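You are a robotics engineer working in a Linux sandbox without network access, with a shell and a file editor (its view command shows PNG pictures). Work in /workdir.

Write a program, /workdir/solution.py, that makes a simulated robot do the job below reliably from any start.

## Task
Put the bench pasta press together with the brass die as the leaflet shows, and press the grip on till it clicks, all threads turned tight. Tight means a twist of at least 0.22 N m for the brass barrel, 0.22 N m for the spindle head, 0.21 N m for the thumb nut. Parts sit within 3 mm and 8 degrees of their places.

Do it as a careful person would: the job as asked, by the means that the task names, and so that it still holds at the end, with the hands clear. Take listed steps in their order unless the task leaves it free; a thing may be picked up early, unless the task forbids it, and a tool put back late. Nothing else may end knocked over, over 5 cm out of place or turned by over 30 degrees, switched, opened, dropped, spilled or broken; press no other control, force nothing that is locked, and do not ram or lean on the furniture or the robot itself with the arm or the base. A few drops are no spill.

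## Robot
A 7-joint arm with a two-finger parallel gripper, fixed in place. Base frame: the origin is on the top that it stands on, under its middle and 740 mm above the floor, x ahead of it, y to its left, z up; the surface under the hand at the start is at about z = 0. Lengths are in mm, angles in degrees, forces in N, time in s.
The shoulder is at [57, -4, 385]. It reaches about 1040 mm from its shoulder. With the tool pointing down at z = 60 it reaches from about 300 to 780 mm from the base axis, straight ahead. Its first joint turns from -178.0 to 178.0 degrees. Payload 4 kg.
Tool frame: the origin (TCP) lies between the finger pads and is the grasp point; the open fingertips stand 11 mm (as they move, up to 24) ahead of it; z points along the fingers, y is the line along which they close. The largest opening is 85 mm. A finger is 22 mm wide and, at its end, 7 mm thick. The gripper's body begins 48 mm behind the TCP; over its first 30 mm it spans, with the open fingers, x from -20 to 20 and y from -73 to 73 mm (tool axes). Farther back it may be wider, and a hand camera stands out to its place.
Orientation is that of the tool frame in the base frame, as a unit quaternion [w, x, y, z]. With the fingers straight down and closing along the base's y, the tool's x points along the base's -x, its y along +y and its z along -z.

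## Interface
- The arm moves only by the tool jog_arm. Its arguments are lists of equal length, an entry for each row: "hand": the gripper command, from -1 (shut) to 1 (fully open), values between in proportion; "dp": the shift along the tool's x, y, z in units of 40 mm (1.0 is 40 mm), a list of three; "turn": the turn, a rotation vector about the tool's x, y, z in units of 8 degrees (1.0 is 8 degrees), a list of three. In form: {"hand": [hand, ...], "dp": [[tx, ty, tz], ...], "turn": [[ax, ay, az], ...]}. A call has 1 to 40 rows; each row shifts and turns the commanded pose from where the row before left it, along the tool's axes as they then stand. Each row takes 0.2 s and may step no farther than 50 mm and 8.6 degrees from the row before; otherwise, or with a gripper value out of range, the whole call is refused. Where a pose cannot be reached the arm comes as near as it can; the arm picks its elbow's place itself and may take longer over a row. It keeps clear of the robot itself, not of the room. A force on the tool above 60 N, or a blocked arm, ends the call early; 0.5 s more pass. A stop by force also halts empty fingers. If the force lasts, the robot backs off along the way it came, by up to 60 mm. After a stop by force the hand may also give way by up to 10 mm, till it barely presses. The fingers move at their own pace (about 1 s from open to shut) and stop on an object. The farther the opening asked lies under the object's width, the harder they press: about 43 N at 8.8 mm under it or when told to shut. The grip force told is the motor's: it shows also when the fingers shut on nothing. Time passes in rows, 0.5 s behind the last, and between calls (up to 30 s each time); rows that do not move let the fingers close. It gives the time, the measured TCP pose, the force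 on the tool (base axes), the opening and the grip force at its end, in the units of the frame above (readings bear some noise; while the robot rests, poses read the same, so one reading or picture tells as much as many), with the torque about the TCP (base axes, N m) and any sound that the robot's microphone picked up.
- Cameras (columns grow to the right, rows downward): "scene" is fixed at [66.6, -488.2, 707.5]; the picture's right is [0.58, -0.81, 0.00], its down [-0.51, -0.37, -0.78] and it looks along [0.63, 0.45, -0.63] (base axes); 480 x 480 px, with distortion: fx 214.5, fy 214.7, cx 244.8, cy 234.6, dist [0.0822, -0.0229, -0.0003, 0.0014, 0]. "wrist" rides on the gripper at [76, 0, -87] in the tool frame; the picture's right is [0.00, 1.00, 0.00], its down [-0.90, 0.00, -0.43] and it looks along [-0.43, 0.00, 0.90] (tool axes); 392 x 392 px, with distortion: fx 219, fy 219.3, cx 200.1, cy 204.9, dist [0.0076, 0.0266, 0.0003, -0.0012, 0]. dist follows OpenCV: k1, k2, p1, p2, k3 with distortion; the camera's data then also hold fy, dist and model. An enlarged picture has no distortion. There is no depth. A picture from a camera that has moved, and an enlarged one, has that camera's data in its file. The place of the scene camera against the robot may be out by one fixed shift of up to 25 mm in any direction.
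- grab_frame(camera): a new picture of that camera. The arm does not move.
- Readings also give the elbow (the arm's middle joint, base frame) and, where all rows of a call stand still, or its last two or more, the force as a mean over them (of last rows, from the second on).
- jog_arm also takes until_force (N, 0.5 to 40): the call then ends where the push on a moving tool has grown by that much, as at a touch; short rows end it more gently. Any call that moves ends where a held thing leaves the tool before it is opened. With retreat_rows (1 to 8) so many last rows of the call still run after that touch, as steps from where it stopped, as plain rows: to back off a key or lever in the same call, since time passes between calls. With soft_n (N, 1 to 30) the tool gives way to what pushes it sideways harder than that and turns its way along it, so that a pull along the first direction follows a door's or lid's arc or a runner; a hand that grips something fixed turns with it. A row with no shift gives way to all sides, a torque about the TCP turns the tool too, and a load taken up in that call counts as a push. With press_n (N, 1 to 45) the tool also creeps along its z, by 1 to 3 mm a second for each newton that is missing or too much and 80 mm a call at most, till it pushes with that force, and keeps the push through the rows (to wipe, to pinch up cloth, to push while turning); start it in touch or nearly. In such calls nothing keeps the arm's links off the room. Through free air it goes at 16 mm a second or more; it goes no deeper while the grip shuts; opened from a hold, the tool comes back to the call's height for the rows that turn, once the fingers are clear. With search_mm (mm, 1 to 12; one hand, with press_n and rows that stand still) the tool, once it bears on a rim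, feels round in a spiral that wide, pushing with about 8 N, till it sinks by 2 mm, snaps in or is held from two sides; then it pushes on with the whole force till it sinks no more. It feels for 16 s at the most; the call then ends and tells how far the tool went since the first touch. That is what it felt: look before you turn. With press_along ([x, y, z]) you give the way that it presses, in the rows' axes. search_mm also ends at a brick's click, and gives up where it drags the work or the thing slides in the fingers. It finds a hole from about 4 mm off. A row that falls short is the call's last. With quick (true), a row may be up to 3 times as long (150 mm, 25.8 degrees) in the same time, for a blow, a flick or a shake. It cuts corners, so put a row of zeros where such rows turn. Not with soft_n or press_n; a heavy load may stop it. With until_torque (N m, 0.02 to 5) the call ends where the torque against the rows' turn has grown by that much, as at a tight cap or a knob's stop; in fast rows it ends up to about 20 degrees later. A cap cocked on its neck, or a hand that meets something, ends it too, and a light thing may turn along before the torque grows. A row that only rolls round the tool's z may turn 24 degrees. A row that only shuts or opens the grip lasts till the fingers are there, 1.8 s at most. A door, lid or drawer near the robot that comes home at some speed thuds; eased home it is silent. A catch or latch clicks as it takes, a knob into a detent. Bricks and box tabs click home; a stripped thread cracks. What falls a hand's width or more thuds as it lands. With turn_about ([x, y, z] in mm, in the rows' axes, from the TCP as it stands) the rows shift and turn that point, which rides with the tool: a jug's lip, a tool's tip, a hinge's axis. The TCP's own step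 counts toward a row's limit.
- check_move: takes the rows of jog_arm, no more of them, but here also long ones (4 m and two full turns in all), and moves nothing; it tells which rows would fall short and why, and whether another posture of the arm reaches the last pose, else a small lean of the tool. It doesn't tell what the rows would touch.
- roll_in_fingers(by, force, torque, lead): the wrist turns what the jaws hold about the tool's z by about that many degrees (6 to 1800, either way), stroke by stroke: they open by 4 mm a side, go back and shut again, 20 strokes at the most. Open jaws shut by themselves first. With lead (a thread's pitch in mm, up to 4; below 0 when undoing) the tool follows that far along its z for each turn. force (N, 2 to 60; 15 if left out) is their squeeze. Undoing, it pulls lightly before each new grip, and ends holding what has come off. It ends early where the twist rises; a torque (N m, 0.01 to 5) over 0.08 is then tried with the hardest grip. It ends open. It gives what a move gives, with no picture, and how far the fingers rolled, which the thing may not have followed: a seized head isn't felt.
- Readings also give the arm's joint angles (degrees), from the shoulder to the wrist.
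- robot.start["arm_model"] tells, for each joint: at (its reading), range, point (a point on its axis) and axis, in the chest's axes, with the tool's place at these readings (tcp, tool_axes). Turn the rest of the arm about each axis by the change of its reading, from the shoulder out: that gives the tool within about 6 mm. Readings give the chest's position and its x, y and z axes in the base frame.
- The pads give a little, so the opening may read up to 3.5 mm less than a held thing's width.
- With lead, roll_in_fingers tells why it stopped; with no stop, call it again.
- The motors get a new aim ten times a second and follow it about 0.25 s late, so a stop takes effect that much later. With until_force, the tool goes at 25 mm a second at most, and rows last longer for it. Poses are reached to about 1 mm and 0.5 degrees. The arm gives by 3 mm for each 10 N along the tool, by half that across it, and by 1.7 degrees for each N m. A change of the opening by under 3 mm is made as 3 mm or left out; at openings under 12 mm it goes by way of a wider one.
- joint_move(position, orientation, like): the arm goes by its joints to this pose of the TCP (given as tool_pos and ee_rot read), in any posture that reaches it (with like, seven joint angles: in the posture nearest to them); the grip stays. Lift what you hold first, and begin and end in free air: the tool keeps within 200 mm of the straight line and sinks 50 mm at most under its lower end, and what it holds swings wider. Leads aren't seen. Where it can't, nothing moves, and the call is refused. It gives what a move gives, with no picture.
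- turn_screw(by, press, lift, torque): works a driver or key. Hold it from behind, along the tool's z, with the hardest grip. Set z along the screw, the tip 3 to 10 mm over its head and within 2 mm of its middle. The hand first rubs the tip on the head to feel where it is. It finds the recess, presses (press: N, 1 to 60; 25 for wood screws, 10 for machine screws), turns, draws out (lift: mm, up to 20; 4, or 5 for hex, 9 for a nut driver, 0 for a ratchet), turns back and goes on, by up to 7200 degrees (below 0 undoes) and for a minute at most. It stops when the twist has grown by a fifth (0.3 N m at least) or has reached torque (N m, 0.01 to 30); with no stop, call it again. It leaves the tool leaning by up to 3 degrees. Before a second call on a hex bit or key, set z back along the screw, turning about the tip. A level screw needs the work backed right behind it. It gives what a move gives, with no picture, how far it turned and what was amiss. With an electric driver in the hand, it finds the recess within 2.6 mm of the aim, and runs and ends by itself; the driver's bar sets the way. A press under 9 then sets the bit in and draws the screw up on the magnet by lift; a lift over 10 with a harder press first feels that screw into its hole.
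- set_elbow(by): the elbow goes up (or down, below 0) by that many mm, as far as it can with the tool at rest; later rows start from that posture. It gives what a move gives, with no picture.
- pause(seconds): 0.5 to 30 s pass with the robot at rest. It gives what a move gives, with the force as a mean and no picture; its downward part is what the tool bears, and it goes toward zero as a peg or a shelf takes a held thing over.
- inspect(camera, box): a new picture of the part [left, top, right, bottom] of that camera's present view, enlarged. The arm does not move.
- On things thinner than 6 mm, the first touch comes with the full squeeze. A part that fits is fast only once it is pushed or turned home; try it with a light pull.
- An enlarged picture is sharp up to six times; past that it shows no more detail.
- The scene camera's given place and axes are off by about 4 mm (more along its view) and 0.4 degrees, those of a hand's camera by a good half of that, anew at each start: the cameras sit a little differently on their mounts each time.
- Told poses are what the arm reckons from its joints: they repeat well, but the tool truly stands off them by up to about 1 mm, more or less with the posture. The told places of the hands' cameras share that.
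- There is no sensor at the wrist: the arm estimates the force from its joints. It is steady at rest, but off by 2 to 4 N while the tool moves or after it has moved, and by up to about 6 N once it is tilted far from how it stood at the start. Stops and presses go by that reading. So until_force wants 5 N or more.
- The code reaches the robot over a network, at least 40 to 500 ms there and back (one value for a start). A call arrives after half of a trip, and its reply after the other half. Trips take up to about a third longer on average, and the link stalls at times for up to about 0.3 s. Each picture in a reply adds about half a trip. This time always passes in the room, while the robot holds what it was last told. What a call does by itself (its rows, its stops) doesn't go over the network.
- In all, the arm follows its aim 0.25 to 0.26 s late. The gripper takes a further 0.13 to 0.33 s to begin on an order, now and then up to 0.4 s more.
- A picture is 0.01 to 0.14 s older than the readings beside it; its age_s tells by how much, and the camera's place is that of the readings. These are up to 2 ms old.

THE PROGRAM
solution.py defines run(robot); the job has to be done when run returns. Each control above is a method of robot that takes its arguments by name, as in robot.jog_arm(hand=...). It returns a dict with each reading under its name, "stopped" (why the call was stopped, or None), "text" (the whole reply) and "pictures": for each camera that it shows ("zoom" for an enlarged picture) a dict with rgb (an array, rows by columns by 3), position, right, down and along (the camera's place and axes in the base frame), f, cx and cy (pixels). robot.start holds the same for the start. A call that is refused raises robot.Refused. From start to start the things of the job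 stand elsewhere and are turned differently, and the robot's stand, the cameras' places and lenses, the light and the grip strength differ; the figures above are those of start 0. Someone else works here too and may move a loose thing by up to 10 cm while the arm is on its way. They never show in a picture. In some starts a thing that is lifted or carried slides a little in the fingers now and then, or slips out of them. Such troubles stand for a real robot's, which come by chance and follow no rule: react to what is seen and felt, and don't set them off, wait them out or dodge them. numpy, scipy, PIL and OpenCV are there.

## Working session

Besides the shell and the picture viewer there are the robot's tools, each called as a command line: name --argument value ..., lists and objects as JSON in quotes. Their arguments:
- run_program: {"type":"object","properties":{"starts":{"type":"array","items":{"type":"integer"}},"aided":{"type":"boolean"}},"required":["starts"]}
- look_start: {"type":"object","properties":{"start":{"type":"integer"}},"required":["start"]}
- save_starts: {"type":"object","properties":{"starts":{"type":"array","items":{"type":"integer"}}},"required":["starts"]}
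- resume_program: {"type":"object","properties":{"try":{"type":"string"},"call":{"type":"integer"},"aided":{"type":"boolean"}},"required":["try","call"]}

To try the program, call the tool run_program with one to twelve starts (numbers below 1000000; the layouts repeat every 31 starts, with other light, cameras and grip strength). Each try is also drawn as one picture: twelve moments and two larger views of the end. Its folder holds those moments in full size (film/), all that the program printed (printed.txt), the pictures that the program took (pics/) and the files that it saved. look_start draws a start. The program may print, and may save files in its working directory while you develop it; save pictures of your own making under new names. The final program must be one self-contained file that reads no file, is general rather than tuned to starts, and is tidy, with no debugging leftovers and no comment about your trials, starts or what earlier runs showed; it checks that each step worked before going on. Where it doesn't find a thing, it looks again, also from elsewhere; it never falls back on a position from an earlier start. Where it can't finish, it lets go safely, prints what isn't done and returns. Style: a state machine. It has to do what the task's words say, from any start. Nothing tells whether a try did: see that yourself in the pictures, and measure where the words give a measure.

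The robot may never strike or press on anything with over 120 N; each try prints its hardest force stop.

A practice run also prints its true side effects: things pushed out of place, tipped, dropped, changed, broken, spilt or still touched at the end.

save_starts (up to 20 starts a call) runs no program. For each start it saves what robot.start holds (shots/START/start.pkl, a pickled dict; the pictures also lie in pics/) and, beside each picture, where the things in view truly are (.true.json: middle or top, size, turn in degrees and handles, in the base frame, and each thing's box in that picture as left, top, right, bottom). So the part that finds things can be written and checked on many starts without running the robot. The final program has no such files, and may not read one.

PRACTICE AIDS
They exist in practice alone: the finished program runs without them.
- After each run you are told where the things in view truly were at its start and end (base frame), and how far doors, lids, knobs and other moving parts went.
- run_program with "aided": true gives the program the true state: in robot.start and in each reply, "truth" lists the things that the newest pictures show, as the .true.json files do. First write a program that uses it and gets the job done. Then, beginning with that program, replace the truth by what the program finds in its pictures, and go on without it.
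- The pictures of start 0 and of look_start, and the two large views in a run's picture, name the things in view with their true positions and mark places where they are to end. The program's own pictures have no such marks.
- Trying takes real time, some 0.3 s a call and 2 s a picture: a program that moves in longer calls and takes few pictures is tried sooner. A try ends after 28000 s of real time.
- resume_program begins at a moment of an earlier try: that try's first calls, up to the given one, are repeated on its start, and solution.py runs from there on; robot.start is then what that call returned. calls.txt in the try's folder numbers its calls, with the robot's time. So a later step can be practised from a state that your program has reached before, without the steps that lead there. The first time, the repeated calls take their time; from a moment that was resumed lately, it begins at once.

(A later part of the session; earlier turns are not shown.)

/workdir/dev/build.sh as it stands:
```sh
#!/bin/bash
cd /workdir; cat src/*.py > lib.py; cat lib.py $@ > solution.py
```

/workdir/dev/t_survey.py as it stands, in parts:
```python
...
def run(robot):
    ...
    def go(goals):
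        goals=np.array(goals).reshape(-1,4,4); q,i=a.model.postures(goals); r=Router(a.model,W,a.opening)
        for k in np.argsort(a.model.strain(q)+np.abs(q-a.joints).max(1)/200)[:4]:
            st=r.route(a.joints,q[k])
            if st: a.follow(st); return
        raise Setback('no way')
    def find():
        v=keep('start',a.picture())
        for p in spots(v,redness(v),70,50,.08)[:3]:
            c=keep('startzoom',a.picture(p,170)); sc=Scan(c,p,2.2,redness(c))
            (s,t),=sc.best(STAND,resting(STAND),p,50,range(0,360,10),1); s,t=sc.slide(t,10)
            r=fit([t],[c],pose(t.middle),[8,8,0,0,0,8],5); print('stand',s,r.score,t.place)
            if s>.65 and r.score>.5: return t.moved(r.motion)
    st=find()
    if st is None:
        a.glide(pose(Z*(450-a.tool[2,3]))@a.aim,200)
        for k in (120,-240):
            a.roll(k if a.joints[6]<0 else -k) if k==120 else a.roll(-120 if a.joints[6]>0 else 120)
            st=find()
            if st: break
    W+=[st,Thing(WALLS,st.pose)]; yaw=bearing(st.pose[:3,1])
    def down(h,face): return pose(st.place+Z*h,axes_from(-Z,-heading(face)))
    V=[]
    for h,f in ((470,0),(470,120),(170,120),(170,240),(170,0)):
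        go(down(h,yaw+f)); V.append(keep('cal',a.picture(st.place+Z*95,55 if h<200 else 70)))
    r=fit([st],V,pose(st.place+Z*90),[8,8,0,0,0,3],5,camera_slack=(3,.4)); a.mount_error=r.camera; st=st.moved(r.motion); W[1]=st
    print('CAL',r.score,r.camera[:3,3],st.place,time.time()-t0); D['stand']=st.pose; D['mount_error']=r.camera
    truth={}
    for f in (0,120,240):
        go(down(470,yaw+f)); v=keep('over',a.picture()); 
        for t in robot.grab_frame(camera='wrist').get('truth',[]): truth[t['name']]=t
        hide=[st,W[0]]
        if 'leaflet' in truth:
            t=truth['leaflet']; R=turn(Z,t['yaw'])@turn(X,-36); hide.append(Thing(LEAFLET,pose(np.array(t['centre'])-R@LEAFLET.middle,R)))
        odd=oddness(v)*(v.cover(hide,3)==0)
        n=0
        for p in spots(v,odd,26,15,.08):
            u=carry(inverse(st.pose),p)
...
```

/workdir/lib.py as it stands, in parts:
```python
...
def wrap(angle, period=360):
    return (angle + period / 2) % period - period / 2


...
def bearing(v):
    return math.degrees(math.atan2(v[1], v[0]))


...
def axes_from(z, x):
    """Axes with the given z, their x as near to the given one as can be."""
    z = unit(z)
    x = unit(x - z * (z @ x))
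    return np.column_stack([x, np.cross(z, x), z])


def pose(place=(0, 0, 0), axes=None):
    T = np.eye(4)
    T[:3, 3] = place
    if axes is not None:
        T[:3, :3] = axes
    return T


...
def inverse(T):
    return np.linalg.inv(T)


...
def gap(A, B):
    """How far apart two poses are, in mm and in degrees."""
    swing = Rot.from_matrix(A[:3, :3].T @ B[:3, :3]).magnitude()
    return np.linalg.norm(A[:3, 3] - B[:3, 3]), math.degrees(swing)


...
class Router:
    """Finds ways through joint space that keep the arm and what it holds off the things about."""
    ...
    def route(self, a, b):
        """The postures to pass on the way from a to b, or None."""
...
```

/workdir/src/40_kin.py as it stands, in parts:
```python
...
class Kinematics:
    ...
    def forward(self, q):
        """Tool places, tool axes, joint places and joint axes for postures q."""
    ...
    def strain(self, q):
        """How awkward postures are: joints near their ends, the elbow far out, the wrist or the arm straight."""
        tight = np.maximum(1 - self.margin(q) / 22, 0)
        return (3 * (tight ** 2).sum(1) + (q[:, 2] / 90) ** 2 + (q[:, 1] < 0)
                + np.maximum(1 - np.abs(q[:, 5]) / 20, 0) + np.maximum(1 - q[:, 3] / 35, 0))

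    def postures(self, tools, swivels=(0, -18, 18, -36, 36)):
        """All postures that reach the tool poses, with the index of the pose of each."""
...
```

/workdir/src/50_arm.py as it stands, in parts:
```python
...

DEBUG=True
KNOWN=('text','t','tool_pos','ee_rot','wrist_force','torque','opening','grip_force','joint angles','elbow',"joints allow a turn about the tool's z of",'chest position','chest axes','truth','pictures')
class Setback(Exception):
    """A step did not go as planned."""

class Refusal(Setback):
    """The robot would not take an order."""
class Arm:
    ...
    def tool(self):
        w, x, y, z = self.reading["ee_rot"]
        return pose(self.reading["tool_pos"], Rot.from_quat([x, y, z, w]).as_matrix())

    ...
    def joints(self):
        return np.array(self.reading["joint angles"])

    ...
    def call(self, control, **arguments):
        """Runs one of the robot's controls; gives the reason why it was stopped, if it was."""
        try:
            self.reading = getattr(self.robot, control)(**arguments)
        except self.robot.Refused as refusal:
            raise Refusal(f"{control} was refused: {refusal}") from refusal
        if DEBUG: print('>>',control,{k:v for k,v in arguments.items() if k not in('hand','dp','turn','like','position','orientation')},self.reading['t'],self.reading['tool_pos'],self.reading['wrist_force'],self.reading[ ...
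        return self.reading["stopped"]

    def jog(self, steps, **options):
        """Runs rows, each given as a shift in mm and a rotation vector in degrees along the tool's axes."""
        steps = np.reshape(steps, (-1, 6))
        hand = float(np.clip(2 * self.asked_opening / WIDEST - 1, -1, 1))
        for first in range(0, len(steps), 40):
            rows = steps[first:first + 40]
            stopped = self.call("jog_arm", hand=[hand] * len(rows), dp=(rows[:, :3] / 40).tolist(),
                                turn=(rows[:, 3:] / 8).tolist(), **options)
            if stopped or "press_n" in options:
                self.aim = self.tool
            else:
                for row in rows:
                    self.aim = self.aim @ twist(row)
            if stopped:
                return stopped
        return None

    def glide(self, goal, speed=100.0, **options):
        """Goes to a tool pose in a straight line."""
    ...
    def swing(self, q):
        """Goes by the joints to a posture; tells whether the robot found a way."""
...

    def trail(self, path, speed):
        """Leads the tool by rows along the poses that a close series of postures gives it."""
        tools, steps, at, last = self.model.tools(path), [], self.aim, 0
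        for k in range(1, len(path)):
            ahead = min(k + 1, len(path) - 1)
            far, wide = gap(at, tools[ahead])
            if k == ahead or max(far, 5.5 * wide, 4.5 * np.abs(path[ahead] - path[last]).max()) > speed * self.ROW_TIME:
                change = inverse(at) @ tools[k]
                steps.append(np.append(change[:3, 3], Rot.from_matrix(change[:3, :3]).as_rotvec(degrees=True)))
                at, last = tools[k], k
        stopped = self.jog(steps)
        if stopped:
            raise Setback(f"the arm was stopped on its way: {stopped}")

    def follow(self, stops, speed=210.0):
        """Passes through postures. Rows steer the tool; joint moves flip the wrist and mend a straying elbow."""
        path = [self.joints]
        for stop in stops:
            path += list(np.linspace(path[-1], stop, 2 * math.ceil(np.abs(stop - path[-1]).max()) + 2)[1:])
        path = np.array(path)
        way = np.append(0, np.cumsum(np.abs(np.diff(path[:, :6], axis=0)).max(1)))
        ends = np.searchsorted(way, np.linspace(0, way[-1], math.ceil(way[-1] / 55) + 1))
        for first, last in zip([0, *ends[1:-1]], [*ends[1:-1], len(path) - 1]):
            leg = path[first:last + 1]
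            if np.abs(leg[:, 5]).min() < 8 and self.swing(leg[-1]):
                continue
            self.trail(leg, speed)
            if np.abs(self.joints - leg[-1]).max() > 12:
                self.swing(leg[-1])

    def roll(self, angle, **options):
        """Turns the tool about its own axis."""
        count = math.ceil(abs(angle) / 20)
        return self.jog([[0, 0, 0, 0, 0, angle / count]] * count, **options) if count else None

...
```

run_program --starts '[0,7,15,18]' --aided true

```text
start 0: the program ran to its end; ended at 76 s after 60 calls; force stops 0; side effects: none; picture: runs/014_start0/film.png
truly, at the start (base frame, mm): brass die middle [373.0, -124.0, 9.0], turned -12.0 degrees; piston middle [317.0, 188.0, 21.0], turned -28.0 degrees; crank arm middle [700.0, -289.0, 14.0], turned 49.0 degrees; brass barrel middle [257.0, 31.0, 33.0], turned 158.0 degrees; spindle head middle [777.0, -35.0, 19.0], turned 13.0 degrees; thumb nut middle [520.0, -112.0, 10.0], turned 83.0 degrees; wooden grip middle [663.0, -211.0, 13.0], turned 138.0 degrees; leaflet middle [531.0, 257.0, 133.0], turned -29.0 degrees; crank rest middle [500.0, -196.0, 6.0], turned -45.0 degrees
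truly, at the end (base frame, mm): brass die middle [373.0, -124.0, 9.0], turned -12.0 degrees; piston middle [317.0, 188.0, 21.0], turned -28.0 degrees; crank arm middle [700.0, -289.0, 14.0], turned 49.0 degrees; brass barrel middle [257.0, 31.0, 33.0], turned 158.0 degrees; spindle head middle [777.0, -35.0, 19.0], turned 13.0 degrees; thumb nut middle [520.0, -112.0, 10.0], turned 83.0 degrees; wooden grip middle [663.0, -211.0, 13.0], turned 138.0 degrees
stand 0.8681842684745789 0.8091133681082846 [416.17  10.67   0.  ]
>> jog_arm {} 6.4 [468.0, -4.0, 391.8] [0.5, -0.2, -1.1] [-0.29, 0.26, -0.11] 85.1 0.0 [-12, 21, -24, 86, 14, 82, 10] {} []
>> jog_arm {} 11.8 [417.4, 6.1, 470.2] [0.6, 0.6, -1.8] [-0.38, 0.19, 0.12] 85.1 0.0 [0, 6, 0, 88, 0, 86, -136] {} []
>> jog_arm {} 16.5 [417.7, 5.6, 469.8] [-1.5, 1.3, -1.5] [-0.26, -0.16, -0.05] 85.1 0.1 [-6, 6, -8, 88, 1, 86, -17] {} []
>> jog_arm {} 18.8 [452.1, 7.7, 306.0] [-0.7, -0.4, 1.1] [-0.16, -0.06, 0.01] 85.1 0.0 [-8, 18, -11, 105, 3, 57, -19] {} []
>> jog_arm {} 20.4 [417.5, 5.9, 170.1] [0.1, 0.4, 0.0] [-0.28, 0.1, -0.06] 85.1 0.1 [-5, 29, -8, 121, 7, 30, -23] {} []
>> jog_arm {} 24.9 [417.8, 5.4, 170.2] [-0.8, 0.4, -0.3] [-0.27, -0.09, -0.09] 85.1 0.1 [-28, 36, -41, 121, 40, 37, 65] {} []
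>> joint_move {} 29.0 [551.8, 13.9, 166.5] [0.5, -0.1, -1.0] [-0.03, 0.14, -0.17] 85.1 0.1 [-2, 34, -4, 122, 95, 2, 70] {} []
>> joint_move {} 32.8 [416.5, 6.6, 170.0] [0.9, 0.0, -0.7] [-0.14, 0.35, -0.07] 85.1 0.1 [25, 31, 33, 123, 150, -34, 74] {} []
CAL 0.672296476165762 [ 0.72 -1.39  0.16] [417.28   7.07  -0.  ] 42.31317687034607
>> joint_move {} 38.5 [676.0, -70.6, 362.4] [-1.8, 1.5, -0.6] [-0.44, 0.14, 0.15] 85.1 0.0 [15, 23, 19, 111, 100, 8, 4] {} []
>> joint_move {} 43.0 [586.1, -180.4, 453.6] [-0.6, 2.7, -0.3] [-0.63, 0.09, 0.03] 85.1 0.1 [11, 14, 13, 100, 49, 45, -66] {} []
>> jog_arm {} 47.0 [417.1, 7.3, 470.3] [1.3, 0.1, -2.1] [-0.19, 0.22, -0.03] 85.1 0.1 [15, 6, 16, 89, -2, 86, -134] {} []
>> joint_move {} 48.6 [417.3, 7.0, 470.1] [1.0, 0.6, -2.1] [-0.22, 0.14, -0.02] 85.1 0.0 [2, 6, 2, 88, 0, 86, -136] {} []
>> jog_arm {} 60.1 [417.3, 7.2, 470.1] [0.8, -0.1, -0.7] [-0.23, 0.21, -0.05] 85.1 0.1 [-4, 6, -6, 88, 1, 86, -17] {} []
>> jog_arm {} 69.3 [417.5, 7.0, 469.8] [0.3, -0.6, -1.5] [0.0, 0.11, -0.09] 85.1 0.0 [-12, 7, -14, 88, 2, 86, 102] {} []
>> joint_move {} 71.0 [417.4, 7.2, 469.9] [-0.3, -0.6, -1.9] [-0.05, 0.04, -0.1] 85.1 0.0 [-1, 6, -2, 88, 0, 86, 104] {} []
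time 101.89218544960022

start 7: the program ran to its end; ended at 69 s after 58 calls; force stops 0; side effects: none; picture: runs/014_start7/film.png
truly, at the start (base frame, mm): brass die middle [748.0, 319.0, 9.0], turned -180.0 degrees; piston middle [638.0, 104.0, 21.0], turned -51.0 degrees; crank arm middle [458.0, -37.0, 14.0], turned -72.0 degrees; brass barrel middle [710.0, 197.0, 33.0], turned 36.0 degrees; spindle head middle [483.0, 244.0, 19.0], turned 113.0 degrees; thumb nut middle [234.0, 105.0, 10.0], turned 26.0 degrees; wooden grip middle [402.0, -166.0, 13.0], turned -151.0 degrees; blue die middle [629.0, 332.0, 9.0], turned -135.0 degrees
truly, at the end (base frame, mm): brass die middle [748.0, 319.0, 9.0], turned -180.0 degrees; piston middle [638.0, 104.0, 21.0], turned -51.0 degrees; crank arm middle [458.0, -37.0, 14.0], turned -72.0 degrees; brass barrel middle [710.0, 197.0, 33.0], turned 36.0 degrees; spindle head middle [483.0, 244.0, 19.0], turned 113.0 degrees; thumb nut middle [234.0, 105.0, 10.0], turned 26.0 degrees; wooden grip middle [402.0, -166.0, 13.0], turned -151.0 degrees
stand 0.8785484433174133 0.7308983533943241 [504.67  73.03   0.  ]
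>> jog_arm {} 3.9 [501.0, 73.0, 470.3] [-0.4, 1.4, -0.3] [-0.25, -0.03, 0.21] 85.1 0.1 [14, 18, 7, 72, -2, 89, 128] {} []
>> jog_arm {} 11.8 [501.2, 72.7, 470.1] [-1.7, -0.4, -2.2] [0.07, -0.29, -0.02] 85.1 0.0 [42, 23, 53, 74, -18, 92, -98] {} []
>> joint_move {} 15.1 [500.5, 73.5, 470.1] [-0.4, 0.8, -0.6] [-0.22, -0.08, 0.12] 85.1 0.1 [10, 18, 1, 72, 0, 89, -114] {} []
>> jog_arm {} 18.0 [499.6, 73.6, 170.0] [-0.3, 1.0, -0.7] [-0.22, -0.02, 0.14] 85.1 0.1 [10, 36, 1, 105, -1, 39, -114] {} []
>> jog_arm {} 22.4 [500.1, 73.4, 170.5] [-0.2, -1.2, -3.0] [0.11, -0.05, 0.11] 85.1 0.1 [-12, 41, -32, 104, 30, 44, -22] {} []
>> jog_arm {} 27.1 [500.8, 73.5, 169.9] [-0.6, 0.8, -1.9] [-0.16, -0.21, 0.05] 85.1 0.0 [-26, 54, -60, 103, 55, 58, 78] {} []
>> joint_move {} 29.5 [500.9, 73.8, 170.4] [-1.7, 1.0, -1.7] [-0.22, -0.26, 0.01] 85.1 0.1 [-10, 40, -29, 104, 27, 43, 101] {} []
CAL 0.6570119875685929 [0.86 1.36 1.37] [501.85  77.34  -0.  ] 37.36555027961731
>> jog_arm {} 33.2 [501.4, 77.5, 470.4] [-1.0, 0.3, -2.5] [-0.01, -0.13, 0.04] 85.1 0.1 [-13, 22, -36, 71, 13, 91, 114] {} []
>> joint_move {} 35.7 [501.5, 77.6, 470.4] [-0.5, -0.4, -3.2] [0.02, -0.01, 0.04] 85.1 0.1 [9, 19, -1, 72, 0, 90, 125] {} []
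>> jog_arm {} 50.4 [501.9, 77.4, 470.7] [-0.8, -0.9, -2.7] [0.08, -0.22, 0.07] 85.1 0.1 [36, 21, 41, 73, -14, 91, -103] {} []
>> joint_move {} 53.2 [501.5, 77.5, 469.9] [-0.2, 1.3, -1.9] [-0.26, -0.07, 0.11] 85.1 0.1 [10, 19, 1, 72, 0, 90, -115] {} []
>> jog_arm {} 62.4 [501.7, 77.4, 469.5] [-1.1, 0.5, -0.9] [-0.05, -0.1, 0.14] 85.1 0.1 [-2, 20, -19, 72, 6, 89, -1] {} []
>> joint_move {} 64.3 [501.7, 77.3, 469.5] [-0.9, 1.7, -0.1] [-0.2, -0.11, 0.2] 85.1 0.0 [8, 19, -3, 72, 1, 90, 4] {} []
time 92.79815483093262

start 15: the program crashed; ended at 6 s after 6 calls; force stops 0; side effects: none; picture: runs/014_start15/film.png
truly, at the start (base frame, mm): brass die middle [304.0, 312.0, 9.0], turned -45.0 degrees; piston middle [18.0, 436.0, 21.0], turned -11.0 degrees; crank arm middle [333.0, 185.0, 14.0], turned -172.0 degrees; brass barrel middle [171.0, 398.0, 33.0], turned 144.0 degrees; spindle head middle [536.0, 290.0, 19.0], turned -59.0 degrees; thumb nut middle [610.0, 129.0, 10.0], turned 171.0 degrees; wooden grip middle [702.0, 331.0, 13.0], turned -154.0 degrees; crank rest middle [592.0, 215.0, 6.0], turned 0.0 degrees
truly, at the end (base frame, mm): brass die middle [304.0, 312.0, 9.0], turned -45.0 degrees; piston middle [18.0, 436.0, 21.0], turned -11.0 degrees; crank arm middle [333.0, 185.0, 14.0], turned -172.0 degrees; brass barrel middle [171.0, 398.0, 33.0], turned 144.0 degrees; spindle head middle [536.0, 290.0, 19.0], turned -59.0 degrees; thumb nut middle [610.0, 129.0, 10.0], turned 171.0 degrees; wooden grip middle [702.0, 331.0, 13.0], turned -154.0 degrees
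>> jog_arm {} 2.1 [538.6, -71.5, 450.4] [-0.4, -0.4, -1.3] [-0.18, -0.13, -0.02] 85.1 0.0 [21, 29, 53, 70, -23, 92, -153] {} []
>> jog_arm {} 4.3 [538.3, -72.0, 449.5] [-0.2, 1.0, -0.8] [-0.22, 0.06, 0.05] 85.1 0.1 [29, 56, 110, 70, -60, 117, -176] {'out of reach, approached as far as the arm can': 'row 3 (row 3: joint 6, 7 at its end (1 is at the shoulder); short by 1.0 mm and 10.0 degrees)'} []
>> jog_arm {} 5.4 [537.3, -71.9, 449.1] [-0.2, 0.3, -1.2] [-0.05, 0.14, 0.01] 85.1 0.0 [29, 55, 110, 70, -60, 117, -175] {'out of reach, approached as far as the arm can': 'row 1 (row 1: joint 6, 7 at its end (1 is at the shoulder); short by 1.0 mm and 20.0 degrees)'} []
Traceback (most recent call last):
  File "solution.py", line 1107, in run
    W+=[st,Thing(WALLS,st.pose)]; yaw=bearing(st.pose[:3,1])
                       ^^^^^^^
AttributeError: 'NoneType' object has no attribute 'pose'

start 18: the program ran to its end; ended at 94 s after 70 calls; force stops 0; side effects: none; picture: runs/014_start18/film.png
truly, at the start (base frame, mm): brass die middle [393.0, 311.0, 9.0], turned 27.0 degrees; piston middle [682.0, 38.0, 21.0], turned -1.0 degrees; crank arm middle [538.0, 35.0, 14.0], turned -88.0 degrees; brass barrel middle [575.0, 176.0, 33.0], turned -175.0 degrees; spindle head middle [503.0, 331.0, 19.0], turned 124.0 degrees; thumb nut middle [359.0, 210.0, 10.0], turned -56.0 degrees; wooden grip middle [174.0, 380.0, 13.0], turned 56.0 degrees; crank rest middle [258.0, 235.0, 6.0], turned -180.0 degrees
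truly, at the end (base frame, mm): brass die middle [393.0, 311.0, 9.0], turned 27.0 degrees; piston middle [682.0, 38.0, 21.0], turned -1.0 degrees; crank arm middle [538.0, 35.0, 14.0], turned -88.0 degrees; brass barrel middle [575.0, 176.0, 33.0], turned -175.0 degrees; spindle head middle [503.0, 331.0, 19.0], turned 124.0 degrees; thumb nut middle [359.0, 210.0, 10.0], turned -56.0 degrees; wooden grip middle [174.0, 380.0, 13.0], turned 56.0 degrees
146.4, 469.4] [0.7, 0.5, -1.3] [-0.24, 0.06, 0.14] 85.2 0.1 [-20, 28, -69, 75, -154, -93, -14] {} []
>> jog_arm {} 24.2 [458.7, 146.5, 170.3] [0.8, -0.9, -0.8] [0.18, 0.05, -0.07] 85.2 0.0 [-13, 47, -52, 108, -132, -50, -34] {} []
>> joint_move {} 26.2 [459.2, 146.6, 170.6] [0.1, 0.1, -0.2] [-0.02, -0.02, 0.14] 85.2 0.1 [0, 39, -30, 108, -151, -41, -16] {} []
>> jog_arm {} 31.0 [459.7, 147.5, 171.0] [0.2, 0.3, 0.0] [-0.17, 0.09, 0.02] 85.2 0.1 [-16, 52, -60, 107, -125, -56, 80] {} []
>> joint_move {} 33.2 [459.3, 146.4, 170.6] [1.0, 0.0, -0.3] [-0.08, 0.14, 0.1] 85.2 0.0 [-2, 39, -32, 108, -149, -41, 101] {} []
>> jog_arm {} 36.1 [612.7, 168.6, 185.9] [1.2, -1.0, -0.1] [0.07, -0.01, 0.43] 85.2 0.1 [12, 38, -13, 109, -108, -14, 99] {} []
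>> joint_move {} 39.4 [585.9, 233.3, 184.9] [1.0, -1.0, 0.3] [-0.08, 0.21, 0.29] 85.2 0.0 [25, 38, 7, 109, -66, 12, 96] {} []
>> jog_arm {} 41.6 [459.4, 146.8, 170.5] [1.2, -0.7, -0.4] [0.0, 0.24, 0.2] 85.2 0.1 [39, 36, 28, 110, -26, 40, 94] {} []
CAL 0.5449598889504239 [ 1.52 -0.32  2.29] [459.7  148.84   0.  ] 51.566457986831665
>> jog_arm {} 45.3 [460.3, 148.7, 470.1] [-0.3, 0.1, -1.9] [-0.14, -0.01, 0.05] 85.2 0.0 [44, 17, 34, 77, -9, 89, 79] {} []
>> joint_move {} 47.8 [459.9, 149.1, 470.2] [0.1, 0.4, -0.4] [-0.12, 0.02, 0.09] 85.2 0.0 [22, 16, 2, 76, -1, 88, 70] {} []
>> jog_arm {} 58.9 [598.8, 395.0, 594.7] [1.0, -2.9, -0.1] [0.09, -0.14, 0.62] 85.2 0.1 [18, 18, -6, 77, -45, 44, 52] {} []
>> joint_move {} 62.3 [739.5, 330.3, 730.1] [1.0, -1.6, -0.7] [-0.18, -0.39, 0.71] 85.2 0.0 [1, 22, -33, 76, -73, -3, 23] {} []
>> joint_move {} 65.7 [729.7, 170.4, 589.7] [0.5, -0.2, -0.5] [-0.16, -0.37, 0.39] 85.2 0.1 [-9, 25, -51, 76, -116, -47, 6] {} []
>> jog_arm {} 68.5 [459.3, 149.0, 470.2] [1.1, -0.2, -0.5] [0.01, 0.11, 0.06] 85.2 0.0 [-15, 24, -56, 75, -160, -91, -9] {} []
>> joint_move {} 70.1 [459.4, 149.5, 469.5] [0.2, 0.2, -0.9] [-0.07, -0.16, 0.05] 85.2 0.1 [-20, 28, -68, 75, -154, -93, -15] {} []
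>> jog_arm {} 78.5 [730.1, 170.7, 596.9] [0.1, -0.8, 0.4] [-0.05, -0.16, 0.5] 85.2 0.1 [-12, 26, -56, 75, -112, -50, -25] {} []
>> joint_move {} 81.9 [735.6, 331.5, 735.0] [2.3, -2.2, -0.6] [-0.17, -0.42, 0.69] 85.2 0.0 [0, 22, -34, 76, -77, -2, -33] {} []
>> joint_move {} 85.2 [595.7, 392.9, 595.6] [1.7, -2.4, 0.2] [0.03, -0.08, 0.57] 85.2 0.1 [10, 19, -18, 76, -38, 42, -42] {} []
>> jog_arm {} 87.8 [460.0, 148.4, 469.7] [0.0, 0.3, -0.9] [-0.14, 0.11, 0.01] 85.2 0.1 [16, 16, -6, 76, 2, 88, -52] {} []
time 119.67446279525757
```

```bash
cd /workdir; ls runs | tail -4; ls runs/$(ls runs | tail -1)
```

```text
014_start0
014_start15
014_start18
014_start7
calls.txt
film
film.png
pics
printed.txt
solution.py
survey.pkl
```

```bash
cd /workdir
python3 - <<'EOF'
s=open('src/50_arm.py').read()
i=s.index("    def follow(self"); j=s.index("    def roll(self")
s=s[:i]+'''    def follow(self, stops):
        """Passes through postures, in legs short enough for the tool to keep near a straight line."""
        start = self.joints
        for stop in stops:
            for legs in range(1, 9):
                path = self.model.forward(np.linspace(start, stop, 8 * legs + 1))[0]
                pieces = [path[8 * k:8 * k + 9] for k in range(legs)]
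                if all(np.linalg.norm(p - np.linspace(p[0], p[-1], 9), axis=1).max() < 120
                       and p[:, 2].min() > min(p[0, 2], p[-1, 2]) - 25 for p in pieces):
                    break
            for q in np.linspace(start, stop, legs + 1)[1:]:
                if not self.swing(q):
                    for via in np.linspace(self.joints, q, math.ceil(np.abs(q - self.joints).max() / 50) + 1)[1:]:
                        self.trail(via)
                        if np.abs(self.joints - via).max() > 8:
                            self.swing(via)
                if np.abs(self.joints - q).max() > 30:
                    raise Setback("the arm did not take the posture asked")
            start = stop

'''+s[j:]
i=s.index("    def trail(self"); j=s.index("    def follow(self")
s=s[:i]+'''    def trail(self, q):
        """Leads the tool by rows along the way that a joint move to the posture q would give it."""
        path = np.linspace(self.joints, q, 100)
        tools, steps, at, last = self.model.tools(path), [], self.aim, 0
        for k in range(1, len(path)):
            ahead = min(k + 1, len(path) - 1)
            far, wide = gap(at, tools[ahead])
            if k == ahead or far > 38 or wide > 7.5 or np.abs(path[ahead] - path[last]).max() > 9:
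                change = inverse(at) @ tools[k]
                steps.append(np.append(change[:3, 3], Rot.from_matrix(change[:3, :3]).as_rotvec(degrees=True)))
                at, last = tools[k], k
        stopped = self.jog(steps)
        if stopped:
            raise Setback(f"the arm was stopped on its way: {stopped}")

'''+s[j:]
i=s.index("        if DEBUG: print('>>'"); j=s.index("    def jog(self")
s=s[:i]+'''        if DEBUG: log('>>',control,{k:v for k,v in arguments.items() if k not in('hand','dp','turn','like','position','orientation')},len(arguments.get('dp',[])),self.reading['t'],self.reading['tool_pos'],self.reading['wrist_force'],self.reading['torque'],self.reading['opening'],self.reading['grip_force'],np.round(self.joints).astype(int).tolist(),{k:v for k,v in self.reading.items() if k not in KNOWN and v is not None and not k.startswith('stopped in')},[l for l in self.reading['text'].split('\\n') if l.split(':')[0] not in self.reading])
        return self.reading["stopped"] or next((line for line in self.reading if line.startswith("out of reach")), None)

'''+s[j:]
s=s.replace('''            raise Refusal(f"{control} was''','''            if DEBUG: log('REFUSED',control,refusal)
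            raise Refusal(f"{control} was''')
s=s.replace("DEBUG=True\n","DEBUG=True\ndef log(*a):\n    with open('log.txt','a') as f: print(*a,file=f)\n")
open('src/50_arm.py','w').write(s)
s=open('src/40_kin.py').read()
s=s.replace('''        return (3 * (tight ** 2).sum(1) + (q[:, 2] / 90) ** 2 + (q[:, 1] < 0)
                + np.maximum(1 - np.abs(q[:, 5]) / 20, 0) + np.maximum(1 - q[:, 3] / 35, 0))
''','''        return (3 * (tight ** 2).sum(1) + (q[:, 2] / 90) ** 2 + (q[:, 1] < 0) + (q[:, 4] / 200) ** 4 + 0.3 * (q[:, 5] < 0)
                + np.maximum(1 - np.abs(q[:, 5]) / 20, 0) + np.maximum(1 - q[:, 3] / 35, 0))

    def effort(self, q, start):
        """The strain of postures, with the trouble of getting to them."""
        return self.strain(q) + np.abs(q - start).max(1) / 400 + 0.5 * (q[:, 5] * start[5] < 0)
''')
open('src/40_kin.py','w').write(s)
s=open('dev/t_survey.py').read()
s=s.replace("np.argsort(a.model.strain(q)+np.abs(q-a.joints).max(1)/200)","np.argsort(a.model.effort(q,a.joints))")
i=s.index("        a.glide(pose(Z*(450"); j=s.index("    W+=[st")
s=s[:i]+'''        p=a.tool[:3,3]; q,_=a.model.postures(pose([p[0],p[1],450],axes_from(-Z,-p)),(0,)); q=q[np.argmin(a.model.strain(q))]
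        for k in (90,-30,-150):
            q[6]=k; a.follow([q.copy()]); st=find()
            if st: break
'''+s[j:]
s=s.replace('''    for h,f in ((470,0),(470,120),(170,120),(170,240),(170,0)):
        go(down(h,yaw+f)); V''','''    def station(h):
        q,_=a.model.postures(pose(st.place+Z*h,axes_from(-Z,-st.place)),(0,)); return q[np.argmin(a.model.strain(q))]
    def spin(h,j):
        q=station(h); q[6]=j; a.follow(Router(a.model,W,a.opening).route(a.joints,q))
    sg=np.sign(a.joints[6])
    for h,j in ((470,135),(470,-15),(170,-15),(170,-135),(170,105)):
        spin(h,sg*j); V''')
s=s.replace('''    for f in (0,120,240):
        go(down(470,yaw+f)); v=keep''','''    q=station(470); j0=wrap(q[6]+bearing(st.place)-yaw,120)+np.array([120,0,-120])*sg
    for f,j in enumerate(np.clip(j0,-168,168)):
        spin(470,j); print('face',wrap(bearing(-a.tool[:3,0])-yaw)); v=keep''')
open('dev/t_survey.py','w').write(s)
EOF
dev/build.sh dev/t_survey.py
```

```text
(no output)
```

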